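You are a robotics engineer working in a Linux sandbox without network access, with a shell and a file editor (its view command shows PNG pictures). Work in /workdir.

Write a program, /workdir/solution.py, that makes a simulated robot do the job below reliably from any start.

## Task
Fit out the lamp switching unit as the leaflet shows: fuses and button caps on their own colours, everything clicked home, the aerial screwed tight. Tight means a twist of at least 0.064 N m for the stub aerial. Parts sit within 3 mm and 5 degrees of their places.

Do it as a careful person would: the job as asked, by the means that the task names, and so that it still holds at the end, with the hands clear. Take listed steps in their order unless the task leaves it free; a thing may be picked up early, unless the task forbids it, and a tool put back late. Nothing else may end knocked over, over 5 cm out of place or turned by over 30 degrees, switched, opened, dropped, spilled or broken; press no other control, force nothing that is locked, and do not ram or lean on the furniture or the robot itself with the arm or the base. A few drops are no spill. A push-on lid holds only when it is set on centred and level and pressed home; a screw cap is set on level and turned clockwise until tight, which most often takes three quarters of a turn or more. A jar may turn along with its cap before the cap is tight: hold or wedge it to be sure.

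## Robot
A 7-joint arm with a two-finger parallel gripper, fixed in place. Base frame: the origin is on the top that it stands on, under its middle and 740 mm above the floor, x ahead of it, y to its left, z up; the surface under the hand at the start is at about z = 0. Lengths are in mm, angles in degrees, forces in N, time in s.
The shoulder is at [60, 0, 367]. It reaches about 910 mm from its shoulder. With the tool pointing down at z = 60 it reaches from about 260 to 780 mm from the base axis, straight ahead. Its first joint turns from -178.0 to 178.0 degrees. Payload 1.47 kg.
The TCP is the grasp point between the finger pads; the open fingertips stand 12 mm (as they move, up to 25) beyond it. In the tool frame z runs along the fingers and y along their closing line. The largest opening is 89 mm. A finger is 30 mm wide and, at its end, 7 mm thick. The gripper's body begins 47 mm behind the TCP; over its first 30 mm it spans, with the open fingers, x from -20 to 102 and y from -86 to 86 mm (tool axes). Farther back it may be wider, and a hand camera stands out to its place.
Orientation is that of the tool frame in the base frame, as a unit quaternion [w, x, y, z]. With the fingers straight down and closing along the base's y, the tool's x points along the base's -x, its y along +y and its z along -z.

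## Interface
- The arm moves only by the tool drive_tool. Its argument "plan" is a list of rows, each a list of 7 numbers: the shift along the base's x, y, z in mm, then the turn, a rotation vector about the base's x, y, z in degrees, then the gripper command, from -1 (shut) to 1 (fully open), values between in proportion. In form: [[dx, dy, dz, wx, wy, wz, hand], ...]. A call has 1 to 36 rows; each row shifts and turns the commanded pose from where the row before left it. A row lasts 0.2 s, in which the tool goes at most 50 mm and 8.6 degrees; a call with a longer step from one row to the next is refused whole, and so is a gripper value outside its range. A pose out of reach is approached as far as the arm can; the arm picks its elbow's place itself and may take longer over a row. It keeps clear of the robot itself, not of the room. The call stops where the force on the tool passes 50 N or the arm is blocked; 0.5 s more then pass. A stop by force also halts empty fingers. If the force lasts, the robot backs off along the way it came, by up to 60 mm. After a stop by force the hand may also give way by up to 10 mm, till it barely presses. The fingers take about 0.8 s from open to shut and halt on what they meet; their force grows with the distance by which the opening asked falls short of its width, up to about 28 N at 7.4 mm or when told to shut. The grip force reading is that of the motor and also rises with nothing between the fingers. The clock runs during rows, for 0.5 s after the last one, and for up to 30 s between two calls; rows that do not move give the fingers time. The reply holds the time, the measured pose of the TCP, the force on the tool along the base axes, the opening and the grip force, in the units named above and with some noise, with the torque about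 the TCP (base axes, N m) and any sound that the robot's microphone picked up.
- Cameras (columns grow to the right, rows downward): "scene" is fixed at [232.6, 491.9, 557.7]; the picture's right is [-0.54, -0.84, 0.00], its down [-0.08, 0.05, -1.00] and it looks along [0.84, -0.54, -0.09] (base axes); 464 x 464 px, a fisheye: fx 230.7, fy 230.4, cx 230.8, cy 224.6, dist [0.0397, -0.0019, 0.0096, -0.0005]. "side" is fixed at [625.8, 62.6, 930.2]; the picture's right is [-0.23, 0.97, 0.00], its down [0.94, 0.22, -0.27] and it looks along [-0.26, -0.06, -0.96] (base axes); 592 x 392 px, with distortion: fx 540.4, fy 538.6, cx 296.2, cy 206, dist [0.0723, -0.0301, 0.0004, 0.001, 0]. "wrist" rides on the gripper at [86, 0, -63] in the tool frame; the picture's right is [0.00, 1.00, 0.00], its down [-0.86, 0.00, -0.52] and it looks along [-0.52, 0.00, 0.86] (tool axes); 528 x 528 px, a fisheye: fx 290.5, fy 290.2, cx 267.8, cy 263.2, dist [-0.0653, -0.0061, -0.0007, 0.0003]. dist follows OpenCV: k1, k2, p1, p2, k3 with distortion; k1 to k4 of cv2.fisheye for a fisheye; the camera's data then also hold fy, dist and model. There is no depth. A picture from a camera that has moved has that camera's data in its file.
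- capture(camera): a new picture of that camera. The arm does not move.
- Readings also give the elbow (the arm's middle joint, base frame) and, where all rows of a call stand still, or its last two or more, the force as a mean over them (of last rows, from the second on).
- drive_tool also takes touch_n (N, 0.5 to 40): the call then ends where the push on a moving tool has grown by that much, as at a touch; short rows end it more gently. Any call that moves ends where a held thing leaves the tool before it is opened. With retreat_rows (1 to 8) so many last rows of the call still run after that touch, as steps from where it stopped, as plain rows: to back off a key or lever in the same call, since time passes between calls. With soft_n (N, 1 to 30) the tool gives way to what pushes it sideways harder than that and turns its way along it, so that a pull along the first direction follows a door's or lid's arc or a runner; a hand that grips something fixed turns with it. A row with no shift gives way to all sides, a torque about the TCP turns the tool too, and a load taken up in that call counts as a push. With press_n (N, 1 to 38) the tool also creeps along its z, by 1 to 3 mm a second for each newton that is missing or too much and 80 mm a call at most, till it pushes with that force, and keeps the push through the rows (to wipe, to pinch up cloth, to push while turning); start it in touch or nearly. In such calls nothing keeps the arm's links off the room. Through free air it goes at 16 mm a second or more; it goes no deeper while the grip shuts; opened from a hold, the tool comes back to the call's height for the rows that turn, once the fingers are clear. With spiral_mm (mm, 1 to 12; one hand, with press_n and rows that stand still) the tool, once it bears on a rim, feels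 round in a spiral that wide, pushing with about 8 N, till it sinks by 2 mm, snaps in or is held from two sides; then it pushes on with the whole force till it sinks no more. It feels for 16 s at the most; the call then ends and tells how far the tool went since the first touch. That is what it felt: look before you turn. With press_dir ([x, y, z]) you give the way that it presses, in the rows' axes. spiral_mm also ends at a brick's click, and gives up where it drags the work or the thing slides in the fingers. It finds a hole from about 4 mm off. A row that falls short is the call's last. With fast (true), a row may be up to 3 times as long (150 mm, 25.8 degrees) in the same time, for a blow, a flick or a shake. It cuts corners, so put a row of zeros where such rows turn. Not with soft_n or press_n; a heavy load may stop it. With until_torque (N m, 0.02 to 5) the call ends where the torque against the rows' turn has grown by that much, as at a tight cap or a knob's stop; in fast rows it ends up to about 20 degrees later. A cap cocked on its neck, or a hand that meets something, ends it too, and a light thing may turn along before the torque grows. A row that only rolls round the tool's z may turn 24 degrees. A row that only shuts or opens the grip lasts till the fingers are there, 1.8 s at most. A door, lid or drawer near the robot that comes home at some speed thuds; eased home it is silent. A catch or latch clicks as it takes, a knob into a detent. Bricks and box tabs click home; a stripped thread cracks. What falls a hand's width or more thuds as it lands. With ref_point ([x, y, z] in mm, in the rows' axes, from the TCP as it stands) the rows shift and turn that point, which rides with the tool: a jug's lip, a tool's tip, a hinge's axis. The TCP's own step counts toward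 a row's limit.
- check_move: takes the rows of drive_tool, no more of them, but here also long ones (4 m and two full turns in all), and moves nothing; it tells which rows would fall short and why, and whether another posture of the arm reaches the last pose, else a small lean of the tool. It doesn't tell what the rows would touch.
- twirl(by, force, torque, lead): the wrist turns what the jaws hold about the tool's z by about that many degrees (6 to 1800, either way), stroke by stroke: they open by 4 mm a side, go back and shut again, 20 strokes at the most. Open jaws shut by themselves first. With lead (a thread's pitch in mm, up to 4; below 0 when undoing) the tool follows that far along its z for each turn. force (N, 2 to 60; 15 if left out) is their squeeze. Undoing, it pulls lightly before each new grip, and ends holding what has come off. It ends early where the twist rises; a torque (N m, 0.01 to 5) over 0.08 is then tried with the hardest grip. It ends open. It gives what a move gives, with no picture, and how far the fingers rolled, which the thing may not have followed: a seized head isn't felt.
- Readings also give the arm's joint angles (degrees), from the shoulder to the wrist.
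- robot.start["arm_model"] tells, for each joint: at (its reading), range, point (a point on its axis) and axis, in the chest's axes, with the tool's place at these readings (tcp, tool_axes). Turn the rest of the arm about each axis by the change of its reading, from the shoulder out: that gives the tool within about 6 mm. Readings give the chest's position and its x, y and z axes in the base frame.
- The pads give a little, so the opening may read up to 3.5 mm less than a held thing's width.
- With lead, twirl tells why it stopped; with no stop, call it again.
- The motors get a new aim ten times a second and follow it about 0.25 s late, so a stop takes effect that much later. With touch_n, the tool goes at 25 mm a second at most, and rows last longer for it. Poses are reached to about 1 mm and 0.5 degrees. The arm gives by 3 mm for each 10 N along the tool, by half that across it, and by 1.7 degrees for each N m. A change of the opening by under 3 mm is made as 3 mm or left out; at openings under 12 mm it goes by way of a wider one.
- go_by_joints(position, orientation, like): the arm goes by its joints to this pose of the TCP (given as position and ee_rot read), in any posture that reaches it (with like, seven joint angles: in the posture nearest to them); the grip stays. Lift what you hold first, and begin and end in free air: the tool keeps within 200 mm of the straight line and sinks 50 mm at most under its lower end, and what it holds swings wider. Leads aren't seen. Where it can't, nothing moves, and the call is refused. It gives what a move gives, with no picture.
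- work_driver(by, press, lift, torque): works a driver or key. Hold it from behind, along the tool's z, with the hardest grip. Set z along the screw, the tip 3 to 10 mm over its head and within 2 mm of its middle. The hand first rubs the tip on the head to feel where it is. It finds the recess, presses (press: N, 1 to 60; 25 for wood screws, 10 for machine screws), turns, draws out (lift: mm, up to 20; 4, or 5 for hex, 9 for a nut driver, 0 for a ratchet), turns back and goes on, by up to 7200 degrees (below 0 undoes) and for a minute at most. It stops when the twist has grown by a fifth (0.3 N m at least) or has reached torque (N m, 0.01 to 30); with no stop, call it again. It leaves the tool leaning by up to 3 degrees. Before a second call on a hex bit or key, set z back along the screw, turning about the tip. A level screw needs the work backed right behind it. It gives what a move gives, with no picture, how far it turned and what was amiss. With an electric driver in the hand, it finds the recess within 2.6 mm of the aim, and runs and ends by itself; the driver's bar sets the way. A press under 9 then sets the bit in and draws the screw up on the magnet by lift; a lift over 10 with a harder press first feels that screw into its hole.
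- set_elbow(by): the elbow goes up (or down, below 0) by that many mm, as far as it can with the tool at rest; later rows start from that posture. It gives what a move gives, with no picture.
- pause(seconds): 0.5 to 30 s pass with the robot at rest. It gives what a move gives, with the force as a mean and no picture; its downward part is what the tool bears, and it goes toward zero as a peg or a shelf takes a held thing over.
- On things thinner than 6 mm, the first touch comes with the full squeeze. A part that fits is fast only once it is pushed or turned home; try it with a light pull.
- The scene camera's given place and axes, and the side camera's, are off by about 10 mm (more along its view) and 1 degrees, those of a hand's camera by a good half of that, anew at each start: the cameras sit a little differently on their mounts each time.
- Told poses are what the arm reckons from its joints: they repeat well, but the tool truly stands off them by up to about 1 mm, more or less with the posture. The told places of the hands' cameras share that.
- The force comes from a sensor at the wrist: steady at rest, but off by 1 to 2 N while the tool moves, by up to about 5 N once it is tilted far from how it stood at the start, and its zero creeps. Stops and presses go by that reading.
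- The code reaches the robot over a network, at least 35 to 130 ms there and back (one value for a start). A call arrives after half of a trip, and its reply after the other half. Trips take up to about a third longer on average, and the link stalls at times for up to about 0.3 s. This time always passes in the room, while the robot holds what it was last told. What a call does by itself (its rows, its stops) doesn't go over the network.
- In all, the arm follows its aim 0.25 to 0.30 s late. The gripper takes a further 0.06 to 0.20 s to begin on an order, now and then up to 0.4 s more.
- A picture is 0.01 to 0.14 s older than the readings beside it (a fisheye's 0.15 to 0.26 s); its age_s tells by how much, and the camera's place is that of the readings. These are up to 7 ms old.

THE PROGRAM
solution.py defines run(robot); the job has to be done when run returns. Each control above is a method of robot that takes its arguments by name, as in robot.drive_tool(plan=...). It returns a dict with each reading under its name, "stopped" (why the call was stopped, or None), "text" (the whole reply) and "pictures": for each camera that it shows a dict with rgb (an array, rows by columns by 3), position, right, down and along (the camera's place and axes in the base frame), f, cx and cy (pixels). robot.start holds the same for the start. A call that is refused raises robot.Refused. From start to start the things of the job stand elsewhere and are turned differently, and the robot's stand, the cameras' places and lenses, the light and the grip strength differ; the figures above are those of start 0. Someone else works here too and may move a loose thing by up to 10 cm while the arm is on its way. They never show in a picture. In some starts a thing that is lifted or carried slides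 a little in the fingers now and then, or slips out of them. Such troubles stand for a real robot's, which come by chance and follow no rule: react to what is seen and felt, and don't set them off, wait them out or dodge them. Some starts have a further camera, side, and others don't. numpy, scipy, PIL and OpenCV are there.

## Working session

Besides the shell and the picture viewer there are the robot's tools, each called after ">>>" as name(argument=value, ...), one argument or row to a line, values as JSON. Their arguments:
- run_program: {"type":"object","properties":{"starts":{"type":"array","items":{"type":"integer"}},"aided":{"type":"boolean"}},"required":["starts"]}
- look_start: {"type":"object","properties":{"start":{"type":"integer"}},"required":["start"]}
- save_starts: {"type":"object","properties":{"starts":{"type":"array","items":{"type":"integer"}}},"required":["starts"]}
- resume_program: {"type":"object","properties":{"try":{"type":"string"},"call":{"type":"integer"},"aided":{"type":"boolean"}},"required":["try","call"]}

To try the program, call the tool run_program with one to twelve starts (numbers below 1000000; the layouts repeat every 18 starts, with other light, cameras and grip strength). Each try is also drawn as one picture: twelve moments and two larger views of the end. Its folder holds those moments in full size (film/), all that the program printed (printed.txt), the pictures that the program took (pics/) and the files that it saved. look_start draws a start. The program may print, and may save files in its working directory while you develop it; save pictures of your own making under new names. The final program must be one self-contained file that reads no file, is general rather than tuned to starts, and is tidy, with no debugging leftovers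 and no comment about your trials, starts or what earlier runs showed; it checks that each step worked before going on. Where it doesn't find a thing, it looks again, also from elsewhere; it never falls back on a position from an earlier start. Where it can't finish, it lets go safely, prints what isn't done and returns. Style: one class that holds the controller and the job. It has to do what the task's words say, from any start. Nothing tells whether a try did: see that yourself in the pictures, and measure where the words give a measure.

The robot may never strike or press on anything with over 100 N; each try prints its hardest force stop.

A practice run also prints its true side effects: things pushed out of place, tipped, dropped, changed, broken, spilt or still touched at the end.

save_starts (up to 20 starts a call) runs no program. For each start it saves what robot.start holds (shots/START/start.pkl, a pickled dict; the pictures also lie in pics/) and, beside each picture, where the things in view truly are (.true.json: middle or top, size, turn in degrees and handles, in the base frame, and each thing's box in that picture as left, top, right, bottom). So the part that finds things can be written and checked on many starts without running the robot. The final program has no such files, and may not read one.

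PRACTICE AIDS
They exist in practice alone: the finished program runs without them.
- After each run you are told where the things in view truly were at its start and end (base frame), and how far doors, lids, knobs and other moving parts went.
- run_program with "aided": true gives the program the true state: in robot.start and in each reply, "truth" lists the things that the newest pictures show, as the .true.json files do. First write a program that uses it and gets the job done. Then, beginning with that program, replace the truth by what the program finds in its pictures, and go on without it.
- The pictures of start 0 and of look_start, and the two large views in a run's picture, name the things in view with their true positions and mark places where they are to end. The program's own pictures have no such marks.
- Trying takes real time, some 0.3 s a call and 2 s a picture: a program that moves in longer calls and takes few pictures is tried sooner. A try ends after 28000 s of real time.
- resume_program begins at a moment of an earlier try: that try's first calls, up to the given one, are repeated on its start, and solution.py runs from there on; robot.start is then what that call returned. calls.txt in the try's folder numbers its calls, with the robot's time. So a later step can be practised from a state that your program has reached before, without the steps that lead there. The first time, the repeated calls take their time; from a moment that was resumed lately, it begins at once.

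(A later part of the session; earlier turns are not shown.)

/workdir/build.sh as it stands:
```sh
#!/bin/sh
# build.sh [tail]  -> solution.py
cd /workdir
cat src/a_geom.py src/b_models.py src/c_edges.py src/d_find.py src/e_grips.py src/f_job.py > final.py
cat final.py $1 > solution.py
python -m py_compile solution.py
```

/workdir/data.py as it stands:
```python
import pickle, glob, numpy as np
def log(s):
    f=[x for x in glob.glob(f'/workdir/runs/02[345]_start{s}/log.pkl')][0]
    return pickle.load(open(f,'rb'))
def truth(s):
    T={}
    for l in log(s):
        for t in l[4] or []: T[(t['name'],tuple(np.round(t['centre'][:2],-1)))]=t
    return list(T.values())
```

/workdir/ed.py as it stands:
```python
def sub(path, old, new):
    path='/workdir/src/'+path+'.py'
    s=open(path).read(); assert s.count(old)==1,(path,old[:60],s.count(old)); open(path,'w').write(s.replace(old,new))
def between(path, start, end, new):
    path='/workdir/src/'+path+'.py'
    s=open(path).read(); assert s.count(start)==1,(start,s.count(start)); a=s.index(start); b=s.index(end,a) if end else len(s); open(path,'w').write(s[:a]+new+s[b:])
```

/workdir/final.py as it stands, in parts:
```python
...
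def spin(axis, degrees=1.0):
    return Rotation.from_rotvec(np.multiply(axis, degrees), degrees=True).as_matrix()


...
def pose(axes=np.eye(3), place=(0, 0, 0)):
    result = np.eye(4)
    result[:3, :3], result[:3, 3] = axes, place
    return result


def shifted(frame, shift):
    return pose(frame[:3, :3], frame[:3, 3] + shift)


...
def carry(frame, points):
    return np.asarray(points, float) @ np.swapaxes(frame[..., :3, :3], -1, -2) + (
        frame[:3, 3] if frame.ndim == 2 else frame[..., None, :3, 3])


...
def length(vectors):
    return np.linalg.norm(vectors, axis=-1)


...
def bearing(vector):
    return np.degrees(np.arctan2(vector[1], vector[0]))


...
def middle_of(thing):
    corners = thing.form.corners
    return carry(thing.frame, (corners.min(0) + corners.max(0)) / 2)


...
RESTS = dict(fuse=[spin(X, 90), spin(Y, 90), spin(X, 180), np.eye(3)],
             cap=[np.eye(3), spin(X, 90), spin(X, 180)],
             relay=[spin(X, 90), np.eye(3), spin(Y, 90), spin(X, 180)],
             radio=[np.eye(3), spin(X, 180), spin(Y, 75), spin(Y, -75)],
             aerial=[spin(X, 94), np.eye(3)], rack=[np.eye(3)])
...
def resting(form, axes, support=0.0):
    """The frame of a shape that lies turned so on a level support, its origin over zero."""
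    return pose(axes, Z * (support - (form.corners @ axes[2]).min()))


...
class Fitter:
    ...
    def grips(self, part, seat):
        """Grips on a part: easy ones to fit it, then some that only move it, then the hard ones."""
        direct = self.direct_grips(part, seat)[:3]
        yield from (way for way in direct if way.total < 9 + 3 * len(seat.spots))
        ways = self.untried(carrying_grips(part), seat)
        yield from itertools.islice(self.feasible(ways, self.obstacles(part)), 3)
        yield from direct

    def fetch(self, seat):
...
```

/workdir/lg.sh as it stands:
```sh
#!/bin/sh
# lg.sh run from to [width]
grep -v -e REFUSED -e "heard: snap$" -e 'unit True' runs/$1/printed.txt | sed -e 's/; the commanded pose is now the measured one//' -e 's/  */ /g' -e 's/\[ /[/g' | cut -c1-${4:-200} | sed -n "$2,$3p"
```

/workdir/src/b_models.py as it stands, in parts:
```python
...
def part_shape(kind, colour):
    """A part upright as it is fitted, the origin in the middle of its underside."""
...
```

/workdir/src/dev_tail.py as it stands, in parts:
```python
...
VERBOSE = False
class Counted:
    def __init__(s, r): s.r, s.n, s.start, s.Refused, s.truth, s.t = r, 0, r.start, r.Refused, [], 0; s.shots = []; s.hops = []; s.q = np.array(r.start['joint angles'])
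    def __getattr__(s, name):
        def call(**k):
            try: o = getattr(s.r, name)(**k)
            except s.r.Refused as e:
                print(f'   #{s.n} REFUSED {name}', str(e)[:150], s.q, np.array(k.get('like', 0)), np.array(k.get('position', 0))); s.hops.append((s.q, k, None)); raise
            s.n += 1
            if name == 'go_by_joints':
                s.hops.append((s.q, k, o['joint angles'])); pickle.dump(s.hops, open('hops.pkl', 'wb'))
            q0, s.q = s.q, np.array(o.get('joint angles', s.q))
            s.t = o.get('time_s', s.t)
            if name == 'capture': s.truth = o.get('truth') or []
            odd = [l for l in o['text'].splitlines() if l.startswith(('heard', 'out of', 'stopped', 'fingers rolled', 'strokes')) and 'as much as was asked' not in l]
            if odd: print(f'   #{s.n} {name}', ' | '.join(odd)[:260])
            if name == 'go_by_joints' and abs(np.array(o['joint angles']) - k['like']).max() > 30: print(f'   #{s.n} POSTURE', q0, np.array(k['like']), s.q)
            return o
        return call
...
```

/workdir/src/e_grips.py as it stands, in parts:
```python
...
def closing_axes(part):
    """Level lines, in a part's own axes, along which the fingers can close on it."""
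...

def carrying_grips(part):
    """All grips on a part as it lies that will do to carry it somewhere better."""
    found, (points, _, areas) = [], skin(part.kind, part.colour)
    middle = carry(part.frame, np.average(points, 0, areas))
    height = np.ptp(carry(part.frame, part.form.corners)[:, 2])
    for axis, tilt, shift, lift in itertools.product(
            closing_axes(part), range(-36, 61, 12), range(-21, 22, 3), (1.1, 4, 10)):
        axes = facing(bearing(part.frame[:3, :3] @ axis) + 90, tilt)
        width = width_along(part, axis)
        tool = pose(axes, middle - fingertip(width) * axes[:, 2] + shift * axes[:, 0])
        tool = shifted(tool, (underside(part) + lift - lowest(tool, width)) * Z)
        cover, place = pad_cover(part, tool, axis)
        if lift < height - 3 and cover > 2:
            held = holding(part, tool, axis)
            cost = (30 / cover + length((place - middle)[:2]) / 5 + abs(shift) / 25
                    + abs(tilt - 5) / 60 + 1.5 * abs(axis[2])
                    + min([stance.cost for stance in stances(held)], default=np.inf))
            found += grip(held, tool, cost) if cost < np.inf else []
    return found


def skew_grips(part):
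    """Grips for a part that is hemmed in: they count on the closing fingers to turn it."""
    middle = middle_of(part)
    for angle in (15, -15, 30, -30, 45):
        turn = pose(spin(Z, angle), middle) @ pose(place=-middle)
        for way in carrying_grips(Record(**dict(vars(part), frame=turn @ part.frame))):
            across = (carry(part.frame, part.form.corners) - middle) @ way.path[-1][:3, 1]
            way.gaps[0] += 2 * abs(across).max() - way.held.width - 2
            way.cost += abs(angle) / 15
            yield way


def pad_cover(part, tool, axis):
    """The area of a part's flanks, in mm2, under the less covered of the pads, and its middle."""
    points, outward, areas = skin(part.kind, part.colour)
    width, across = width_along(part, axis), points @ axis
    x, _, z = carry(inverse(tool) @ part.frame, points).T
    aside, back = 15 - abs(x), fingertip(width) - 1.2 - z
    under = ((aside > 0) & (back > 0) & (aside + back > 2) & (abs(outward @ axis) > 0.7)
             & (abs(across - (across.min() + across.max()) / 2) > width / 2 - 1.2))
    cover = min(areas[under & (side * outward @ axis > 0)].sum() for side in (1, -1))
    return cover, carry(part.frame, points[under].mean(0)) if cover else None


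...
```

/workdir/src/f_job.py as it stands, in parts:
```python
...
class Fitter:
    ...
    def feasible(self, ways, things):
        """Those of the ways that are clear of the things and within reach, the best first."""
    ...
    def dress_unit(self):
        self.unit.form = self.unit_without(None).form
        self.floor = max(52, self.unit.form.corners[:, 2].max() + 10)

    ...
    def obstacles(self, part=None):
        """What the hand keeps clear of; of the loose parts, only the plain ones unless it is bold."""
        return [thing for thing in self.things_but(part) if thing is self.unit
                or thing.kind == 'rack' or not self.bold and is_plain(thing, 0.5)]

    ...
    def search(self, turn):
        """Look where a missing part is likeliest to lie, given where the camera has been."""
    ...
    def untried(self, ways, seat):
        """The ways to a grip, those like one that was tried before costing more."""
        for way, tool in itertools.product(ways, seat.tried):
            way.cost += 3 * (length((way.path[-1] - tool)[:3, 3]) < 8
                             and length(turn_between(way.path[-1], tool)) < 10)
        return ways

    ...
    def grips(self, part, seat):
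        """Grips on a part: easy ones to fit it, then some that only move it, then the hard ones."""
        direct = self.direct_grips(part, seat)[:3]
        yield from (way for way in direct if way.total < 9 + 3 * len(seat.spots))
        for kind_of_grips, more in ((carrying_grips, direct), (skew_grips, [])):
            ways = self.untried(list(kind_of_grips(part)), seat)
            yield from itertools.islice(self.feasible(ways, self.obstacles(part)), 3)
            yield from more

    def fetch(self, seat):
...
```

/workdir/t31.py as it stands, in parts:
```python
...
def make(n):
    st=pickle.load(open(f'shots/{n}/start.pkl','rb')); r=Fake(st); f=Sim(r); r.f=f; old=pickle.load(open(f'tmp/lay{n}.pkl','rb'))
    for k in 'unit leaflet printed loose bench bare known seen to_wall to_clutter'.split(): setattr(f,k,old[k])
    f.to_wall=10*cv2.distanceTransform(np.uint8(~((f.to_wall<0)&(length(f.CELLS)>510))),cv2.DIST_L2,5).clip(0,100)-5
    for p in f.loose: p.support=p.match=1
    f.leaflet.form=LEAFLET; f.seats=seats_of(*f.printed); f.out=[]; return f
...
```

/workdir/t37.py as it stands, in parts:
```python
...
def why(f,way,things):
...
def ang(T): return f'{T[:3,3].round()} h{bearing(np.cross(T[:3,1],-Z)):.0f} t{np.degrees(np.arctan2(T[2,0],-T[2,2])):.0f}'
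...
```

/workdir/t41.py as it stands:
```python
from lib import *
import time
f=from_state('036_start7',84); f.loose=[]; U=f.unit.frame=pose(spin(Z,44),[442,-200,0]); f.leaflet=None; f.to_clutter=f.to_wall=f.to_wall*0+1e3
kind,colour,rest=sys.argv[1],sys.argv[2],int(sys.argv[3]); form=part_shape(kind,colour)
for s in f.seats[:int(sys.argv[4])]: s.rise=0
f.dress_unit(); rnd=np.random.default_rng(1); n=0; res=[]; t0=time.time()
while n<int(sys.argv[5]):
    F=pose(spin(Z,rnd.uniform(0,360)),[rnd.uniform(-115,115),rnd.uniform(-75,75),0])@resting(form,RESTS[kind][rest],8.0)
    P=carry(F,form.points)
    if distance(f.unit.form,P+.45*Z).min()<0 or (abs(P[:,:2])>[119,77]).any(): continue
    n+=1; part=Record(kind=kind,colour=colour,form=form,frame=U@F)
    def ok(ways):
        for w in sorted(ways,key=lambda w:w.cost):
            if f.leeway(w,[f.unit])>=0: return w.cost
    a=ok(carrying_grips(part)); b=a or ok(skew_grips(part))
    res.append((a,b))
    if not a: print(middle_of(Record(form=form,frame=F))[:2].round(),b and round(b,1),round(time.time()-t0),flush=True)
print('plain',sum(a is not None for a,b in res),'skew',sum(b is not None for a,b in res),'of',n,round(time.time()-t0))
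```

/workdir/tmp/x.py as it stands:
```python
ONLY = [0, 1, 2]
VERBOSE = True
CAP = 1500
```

```bash
cd /workdir && cat > t42.py <<'E'
from t31 import *
from t37 import why, ang
from collections import Counter
for n,col in ((3,'purple'),(13,'yellow'),(15,'yellow'),(9,'red')):
    f=make(n); f.dress_unit(); part=[p for p in f.loose if (p.kind,p.colour)==('fuse',col)][0]; seat=[s for s in f.seats if s.colour==col][0]
    print(n,middle_of(part),'Xaxis',bearing(part.frame[:3,0]).round(),'radial',bearing(middle_of(part)).round(), 'r',length(middle_of(part)-60*X).round())
    for w in itertools.islice(f.grips(part,seat),5): print('  ',ang(w.path[-1]),w.held.axis,round(w.cost,1),round(w.total,1),'cover',round(pad_cover(part,w.path[-1],w.held.axis)[0]),w.gaps,w.posture)
    C=Counter((abs(w.held.axis[0])>.5,ang(w.path[-1]).split(' h')[1],tuple(sorted(why(f,w,f.obstacles(part))))) for w in sorted(carrying_grips(part),key=lambda w:w.cost)[:500:5])
    print('  ',[k for k in C if k[0]][:14])
E
python t42.py 2>&1 | sed 's/np.True_, //g' | cut -c1-900
```

```text
3 [ 706. -506.    3.] Xaxis 104.0 radial -36.0 r 821.0
   [ 705. -494.   28.] h-76 t48 [-0. -0. -1.] 16.7 19.3 cover 2 [31.5, 19.5] [-17.  71. -25.  63. -40.  23.  90.]
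   [ 705. -494.   28.] h-76 t48 [-0. -0. -1.] 18.2 20.8 cover 2 [24.5, 19.5] [-17.  71. -25.  63. -40.  23.  90.]
   [ 705. -494.   28.] h-76 t48 [-0. -0. -1.] 19.7 22.5 cover 2 [24.5, 19.5] [-10.  62. -25.  78. -53.  22. 105.]
   [ 699. -506.   28.] h-1 t48 [-1. -0. -0.] 5.0 8.7 cover 11 [np.float64(33.39976812276292), 19.0] [-73.  82.  50.  64. -14.  19. -59.]
   [ 697. -506.   26.] h-1 t60 [-1. -0. -0.] 5.3 8.5 cover 15 [np.float64(33.39976812276293), 19.0] [ -48.   68.    0.   65.   94.   39. -123.]
   [('14 t0', ('reach',)), ('14 t12', ('reach',)), ('-166 t0', ('reach',)), ('-166 t-12', ('reach',)), ('14 t24', ('reach',)), ('-166 t12', ('reach',)), ('14 t-24', ('reach',)), ('14 t48', ('reach',)), ('14 t36', ('reach',)), ('-166 t24', ('reach',)), ('14 t-36', ('reach',)), ('-166 t36', ('reach',)), ('14 t60', ('reach',)), ('-166 t-24', ('reach',))]
13 [ 634. -525.    3.] Xaxis 152.0 radial -40.0 r 778.0
   [ 623. -518.   28.] h-28 t48 [-0. -0. -1.] 16.6 18.2 cover 2 [31.5, 19.5] [-66.  62.  25.  94. -10. -16. -23.]
   [ 623. -518.   28.] h-28 t48 [-0. -0. -1.] 18.1 19.7 cover 2 [24.5, 19.5] [-66.  62.  25.  94. -10. -16. -23.]
   [ 623. -518.   28.] h-28 t48 [-0. -0. -1.] 19.6 21.5 cover 2 [24.5, 19.5] [-72.  56.  25. 110. -15. -24. -21.]
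   [ 633. -521.   29.] h-88 t36 [1. 0. 0.] 5.6 6.9 cover 6 [np.float64(36.20481572407466), 19.0] [-36.  65.  -0.  63. -48.  39.  88.]
   [ 633. -515.   28.] h-88 t48 [1. 0. 0.] 5.8 7.0 cover 11 [np.float64(36.20481572407466), 19.0] [-33.  63.  -0.  70. -71.  40. 110.]
   [('-118 t0', ('reach',)), ('62 t0', ('reach',)), ('-118 t12', ('reach',)), ('62 t-12', ('reach',)), ('-118 t-12', ('reach',)), ('62 t24', ('reach',)), ('-118 t48', ('reach',)), ('62 t-36', ('reach',)), ('62 t12', ('reach',)), ('-118 t-36', ('reach',)), ('-118 t-24', ('reach',)), ('62 t48', ('reach',)), ('-118 t60', ('reach',)), ('62 t60', ('reach',))]
15 [ 646. -513.    3.] Xaxis 147.0 radial -38.0 r 779.0
   [ 636. -505.   28.] h-33 t48 [-0. -0. -1.] 16.6 17.7 cover 2 [31.5, 19.5] [-48.  60.   0.  92. -31. -21.  19.]
   [ 636. -505.   28.] h-33 t48 [-0. -0. -1.] 18.1 19.2 cover 2 [24.5, 19.5] [-48.  60.   0.  92. -31. -21.  19.]
   [ 636. -505.   28.] h-33 t48 [-0. -0. -1.] 19.6 20.9 cover 2 [24.5, 19.5] [-48.  52.   0. 109. -22. -31.   9.]
   [ 646. -509.   29.] h-93 t36 [1. 0. 0.] 5.7 7.7 cover 6 [np.float64(36.204649862608235), 19.0] [-33.  69.  -0.  55. -45.  46.  90.]
   [ 646. -503.   28.] h-93 t48 [1. 0. 0.] 5.8 7.6 cover 11 [np.float64(36.204649862608235), 19.0] [-30.  67.  -0.  61. -65.  48. 109.]
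   [('-123 t0', ('reach',)), ('57 t0', ('reach',)), ('-123 t12', ('reach',)), ('57 t12', ('reach',)), ('57 t36', ('reach',)), ('-123 t-12', ('reach',)), ('-123 t36', ('reach',)), ('57 t-12', ('reach',)), ('57 t-36', ('reach',)), ('-123 t48', ('reach',)), ('57 t24', ('reach',)), ('57 t48', ('reach',)), ('-123 t-36', ('reach',)), ('-123 t24', ('reach',))]
9 [ 711. -407.    8.] Xaxis 11.0 radial -30.0 r 768.0
   [ 707. -410.   33.] h14 t36 [0. 0. 1.] 10.5 11.5 cover 6 [24.5, 19.5] [-39.  63.   0.  66.  49.  38. -90.]
   [ 709. -409.   33.] h14 t36 [0. 0. 1.] 10.9 12.0 cover 6 [31.5, 19.5] [-39.  64.  -0.  65.  49.  38. -89.]
   [ 705. -410.   32.] h14 t48 [0. 0. 1.] 11.6 12.7 cover 6 [31.5, 19.5] [ -42.   62.    0.   71.   72.   40. -111.]
   [ 706. -409.   33.] h-1 t36 [0. 0. 1.] 12.2 13.1 cover 2 [np.float64(26.440966987000802), 19.5] [-35.  59.   0.  76.  55.  24. -81.]
   [ 703. -409.   32.] h-1 t48 [0. 0. 1.] 12.4 13.7 cover 5 [np.float64(26.440966987000802), 19.5] [ -37.   57.    0.   81.   89.   26. -115.]
   [('-79 t-12', ('fing:rack[ 732. -407.]',)), ('101 t12', ('fing:rack[ 732. -407.]',)), ('-79 t-24', ('fing:rack[ 732. -407.]',)), ('-79 t12', ('fing:rack[ 732. -407.]',)), ('101 t24', ('fing:rack[ 732. -407.]',)), ('-79 t-36', ('fing:rack[ 732. -407.]',)), ('101 t0', ('fing:rack[ 732. -407.]',)), ('101 t36', ('fing:rack[ 732. -407.]',)), ('101 t-24', ('fing:rack[ 732. -407.]',)), ('-79 t0', ('fing:rack[ 732. -407.]',)), ('101 t60', ('body:rack[ 732. -407.]', 'fing:rack[ 732. -407.]')), ('101 t48', ('fing:rack[ 732. -407.]',)), ('101 t-12', ('fing:rack[ 732. -407.]',)), ('-79 t36', ('fing:rack[ 732. -407.]',))]
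```

```bash
cd /workdir && python - <<'E'
import re,glob
import numpy as np
for f in sorted(glob.glob('runs/03[256]_start*/printed.txt')):
    L=open(f).read().splitlines()
    idx=[i for i,l in enumerate(L) if ' pick pic' in l]
    for a,b in zip(idx,idx[1:]+[len(L)]):
        m=re.search(r'pick pic\d+ \w{3}fus\[\s*([-\d.]+)\s+([-\d.]+)\s+([\d.]+)\s*\] up.* (CARRY).* h(-?\d+) t(-?\d+) gap(\d+)',L[a])
        if not m: continue
        fo=[x for x in L[:a] if 'FOUND' in x][-1]; y=re.search(r"fuse', \[.*?\], ([-\d.]+), (\d+)",fo)
        if not y: continue
        d=(int(m.group(5))-float(y.group(1)))%180; z=min(d,180-d)<30
        seg=L[a:b]; k=[i for i,x in enumerate(seg) if ' insert ' in x or 'put down' in x and x.startswith('#')]; seg=seg[:k[0]] if k else seg
        out='noclose' if any('did not close' in x for x in seg) else 'slip' if any('slipped out' in x for x in seg) else 'ok' if k else 'other'
        g=[x.split()[1] for x in seg if x.strip().startswith('gap')]
        r=np.hypot(float(m.group(1))-60,float(m.group(2)))
        if z or r>740: print(f.split('/')[1],'Z' if z else 'X',f'r{r:.0f} z{m.group(3)} t{m.group(6)}',out,g,end=' | ')
E
```

```text
032_start1 Z r539 z2.6 t0 ok ['19.2'] | 032_start13 Z r777 z2.5 t24 ok ['19.2'] | 032_start14 Z r92 z2.5 t-36 ok ['19.8'] | 032_start17 X r825 z2.5 t48 slip ['18.9'] | 032_start17 Z r583 z21.1 t10 ok ['5.3'] | 032_start17 Z r464 z9.5 t12 ok ['5.3'] | 032_start17 X r746 z2.5 t12 ok ['18.9'] | 032_start17 Z r690 z2.5 t-0 ok ['19.6'] | 032_start17 Z r465 z9.5 t12 ok ['5.3'] | 032_start17 Z r399 z9.5 t0 ok ['5.3'] | 032_start3 Z r821 z2.6 t48 ok ['19.6'] | 032_start6 X r753 z2.5 t12 ok ['18.9'] | 032_start6 X r788 z2.5 t36 ok ['18.9'] | 032_start7 X r790 z2.5 t36 slip ['18.9'] | 032_start9 Z r769 z7.6 t38 other [] |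 032_start9 Z r769 z6.3 t26 ok ['20.0'] | 035_start14 Z r92 z2.6 t-36 ok ['19.8'] | 035_start17 X r824 z2.5 t48 ok ['18.9'] | 035_start17 X r746 z2.5 t12 ok ['18.9'] | 035_start17 Z r523 z26.5 t30 ok ['5.3'] | 035_start17 Z r296 z9.5 t12 ok ['5.3'] | 035_start43 Z r798 z2.5 t24 noclose [] | 035_start43 Z r801 z2.5 t36 noclose [] | 035_start43 Z r804 z2.5 t36 noclose [] | 035_start43 Z r830 z2.5 t48 noclose [] | 035_start43 Z r848 z2.5 t60 noclose [] | 035_start43 Z r497 z18.2 t0 ok ['19.7'] | 035_start43 Z r361 z9.5 t12 ok ['5.2'] | 035_start5 Z r709 z7.6 t3 other [] | 035_start5 Z r710 z9.5 t-2 noclose [] | 035_start5 Z r730 z5.7 t22 ok ['19.6'] | 035_start5 Z r466 z2.5 t0 slip ['19.2'] | 035_start6 X r753 z2.5 t12 ok ['18.9'] | 035_start6 X r787 z2.6 t36 ok ['18.9'] | 035_start9 Z r769 z11.6 t46 noclose [] | 035_start9 X r757 z7.2 t60 slip ['17.0'] | 035_start9 Z r739 z2.5 t12 noclose [] | 035_start9 Z r743 z2.5 t24 ok ['19.2'] | 036_start13 Z r777 z2.5 t24 ok ['19.6'] | 036_start17 X r825 z2.6 t48 noclose [] | 036_start17 X r776 z2.5 t24 slip ['18.9'] | 036_start17 Z r723 z2.6 t12 noclose [] | 036_start17 Z r727 z2.6 t12 slip ['19.6'] | 036_start17 X r745 z2.5 t12 ok ['18.9'] | 036_start3 Z r821 z2.5 t48 ok ['19.6'] | 036_start39 Z r821 z2.5 t48 slip ['19.1'] | 036_start43 X r790 z2.5 t36 ok ['18.8'] | 036_start43 X r795 z4.1 t23 ok ['18.8'] | 036_start7 X r791 z2.5 t36 slip ['18.9'] | 036_start7 X r796 z2.9 t36 ok ['18.9'] | 
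```

```bash
cd /workdir && python - <<'E'
from ed import *
sub('e_grips','''def carrying_grips(part):
    """All grips on a part as it lies that will do to carry it somewhere better."""''','''def square_grips(part):
    """All grips square on a part as it lies that will do to carry it."""''')
between('e_grips','def skew_grips(part):','def pad_cover','''def carrying_grips(part):
    """Grips to carry a part somewhere better; those askew count on the fingers to turn it."""
    found, middle = square_grips(part), middle_of(part)
    for angle in (15, -15, 30, -30, 42) * (part.kind == 'fuse' or len(closing_axes(part)) < 5):
        turn = pose(spin(Z, angle), middle) @ pose(place=-middle)
        for way in square_grips(Record(**dict(vars(part), frame=turn @ part.frame))):
            across = (carry(part.frame, part.form.corners) - middle) @ way.path[-1][:3, 1]
            way.gaps[0] += max(0, 2 * abs(across).max() - way.held.width - 2)
            way.cost += 1 + abs(angle) / 15
            found.append(way)
    return found


''')
sub('e_grips',"(part.kind == 'fuse' or len(closing_axes(part)) < 5)","(len(closing_axes(part)) < 5)")
sub('f_job','''        for kind_of_grips, more in ((carrying_grips, direct), (skew_grips, [])):
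            ways = self.untried(list(kind_of_grips(part)), seat)
            yield from itertools.islice(self.feasible(ways, self.obstacles(part)), 3)
            yield from more
''','''        ways = self.untried(carrying_grips(part), seat)
        yield from itertools.islice(self.feasible(ways, self.obstacles(part)), 3)
        yield from direct
''')
E
cat > tmp/tt.py <<'E'
from lib import *
import time
for kind,col in (('fuse','red'),('cap','blue'),('relay','blue'),('radio','red'),('aerial','brass')):
    form=part_shape(kind,col)
    for axes in RESTS[kind][:2]:
        p=Record(kind=kind,colour=col,form=form,frame=shifted(resting(form,axes),[400,0,0])); t=time.time(); w=carrying_grips(p); print(kind,len(w),round(time.time()-t,1),round(min([x.cost for x in w],default=99),1),end=' | ')
E
PYTHONPATH=. python tmp/tt.py; echo; python t42.py 2>&1 | grep -v '^   \[(' | cut -c1-200
```

```text
3 [ 706. -506.    3.] Xaxis 104.0 radial -36.0 r 821.0
   [ 699. -506.   28.] h-1 t48 [-1. -0. -0.] 6.0 9.7 cover 11 [np.float64(33.39976812276292), 19.0] [-73.  82.  50.  64. -14.  19. -59.]
   [ 697. -506.   26.] h-1 t60 [-1. -0. -0.] 6.3 9.5 cover 15 [np.float64(33.39976812276293), 19.0] [ -48.   68.    0.   65.   94.   39. -123.]
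   [ 697. -506.   28.] h-1 t48 [-1. -0. -0.] 6.7 10.0 cover 5 [np.float64(33.39976812276292), 19.0] [-58.  71.  25.  63.  40.  23. -90.]
13 [ 634. -525.    3.] Xaxis 152.0 radial -40.0 r 778.0
   [ 633. -521.   29.] h-88 t36 [1. 0. 0.] 6.6 7.9 cover 6 [np.float64(36.20481572407466), 19.0] [-36.  65.  -0.  63. -48.  39.  88.]
   [ 633. -515.   28.] h-88 t48 [1. 0. 0.] 6.8 8.0 cover 11 [np.float64(36.20481572407466), 19.0] [-33.  63.  -0.  70. -71.  40. 110.]
   [ 633. -518.   29.] h-88 t36 [1. 0. 0.] 6.8 8.1 cover 7 [np.float64(36.20481572407466), 19.0] [-35.  65.  -0.  64. -49.  39.  88.]
15 [ 646. -513.    3.] Xaxis 147.0 radial -38.0 r 779.0
   [ 646. -509.   29.] h-93 t36 [1. 0. 0.] 6.7 8.7 cover 6 [np.float64(36.204649862608235), 19.0] [-33.  69.  -0.  55. -45.  46.  90.]
   [ 646. -503.   28.] h-93 t48 [1. 0. 0.] 6.8 8.6 cover 11 [np.float64(36.204649862608235), 19.0] [-30.  67.  -0.  61. -65.  48. 109.]
   [ 646. -507.   29.] h-93 t36 [1. 0. 0.] 6.9 8.8 cover 7 [np.float64(36.204649862608235), 19.0] [-33.  69.   0.  55. -45.  46.  90.]
9 [ 711. -407.    8.] Xaxis 11.0 radial -30.0 r 768.0
   [ 707. -410.   33.] h14 t36 [0. 0. 1.] 10.5 11.5 cover 6 [24.5, 19.5] [-39.  63.   0.  66.  49.  38. -90.]
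   [ 709. -409.   33.] h14 t36 [0. 0. 1.] 10.9 12.0 cover 6 [31.5, 19.5] [-39.  64.  -0.  65.  49.  38. -89.]
   [ 705. -410.   32.] h14 t48 [0. 0. 1.] 11.6 12.7 cover 6 [31.5, 19.5] [ -42.   62.    0.   71.   72.   40. -111.]Traceback (most recent call last):
  File "/workdir/tmp/tt.py", line 1, in <module>
    from lib import *
  File "/workdir/lib.py", line 3, in <module>
    from tools import sheet
  File "/workdir/tools.py", line 1, in <module>
    import numpy as np, cv2, json, pickle
ModuleNotFoundError: No module named 'cv2'
```

```bash
cd /workdir && cp tmp/tt.py t43.py && python t43.py; echo; sed -i 's/a=ok(carrying_grips(part)); b=a or ok(skew_grips(part))/a=b=ok(carrying_grips(part))/' t41.py; timeout 250 python t41.py cap blue 0 3 10;  timeout 250 python t41.py cap blue 1 3 10
```

```text
fuse 2844 1.6 1.8 | fuse 19836 5.6 3.6 | cap 8754 3.0 -1.4 | cap 21420 6.8 1.2 | relay 28908 9.9 0.3 | relay 29160 9.9 -1.8 | radio 16200 5.4 -1.0 | radio 1350 2.4 5.8 | aerial 8928 2.6 1.1 | aerial 6444 3.5 1.8 | 
plain 10 skew 10 of 10 42
plain 10 skew 10 of 10 72
```

```bash
cd /workdir && python - <<'E'
from ed import *
sub('e_grips',"(len(closing_axes(part)) < 5)","(part.kind == 'fuse')")
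sub('e_grips',"Grips to carry a part somewhere better; those askew count on the fingers to turn it.","Grips to carry a part somewhere better; a fuse may be taken askew, as the pads turn it.")
E
printf 'VERBOSE = True\n' > tmp/x.py; cat src/dev_tail.py tmp/x.py > tmp/tail.py; ./build.sh tmp/tail.py; python - <<'E'
import re
s=open('src/dev_tail.py').read()
print('Not done' in s)
E
```

```text
False
```

```bash
cd /workdir && python - <<'E'
from ed import *
sub('dev_tail','class Counted:','''_print = print
def print(*a, **k):
    k.pop('flush', None)
    with open('log.txt', 'a') as f: _print(*a, file=f, **k)
    line = ' '.join(map(str, a))
    if line[:1].isalpha() or ' END ' in line: _print(line[:600] if 'Traceback' in line else line[:200])
class Counted:''')
E
sed -i 's#runs/$1/printed.txt#runs/$1/log.txt#; s#-e REFUSED#-e REFUSED -e "^ *trace"#' lg.sh; cat src/dev_tail.py tmp/x.py > tmp/tail.py; ./build.sh tmp/tail.py
```

```text
(no output)
```

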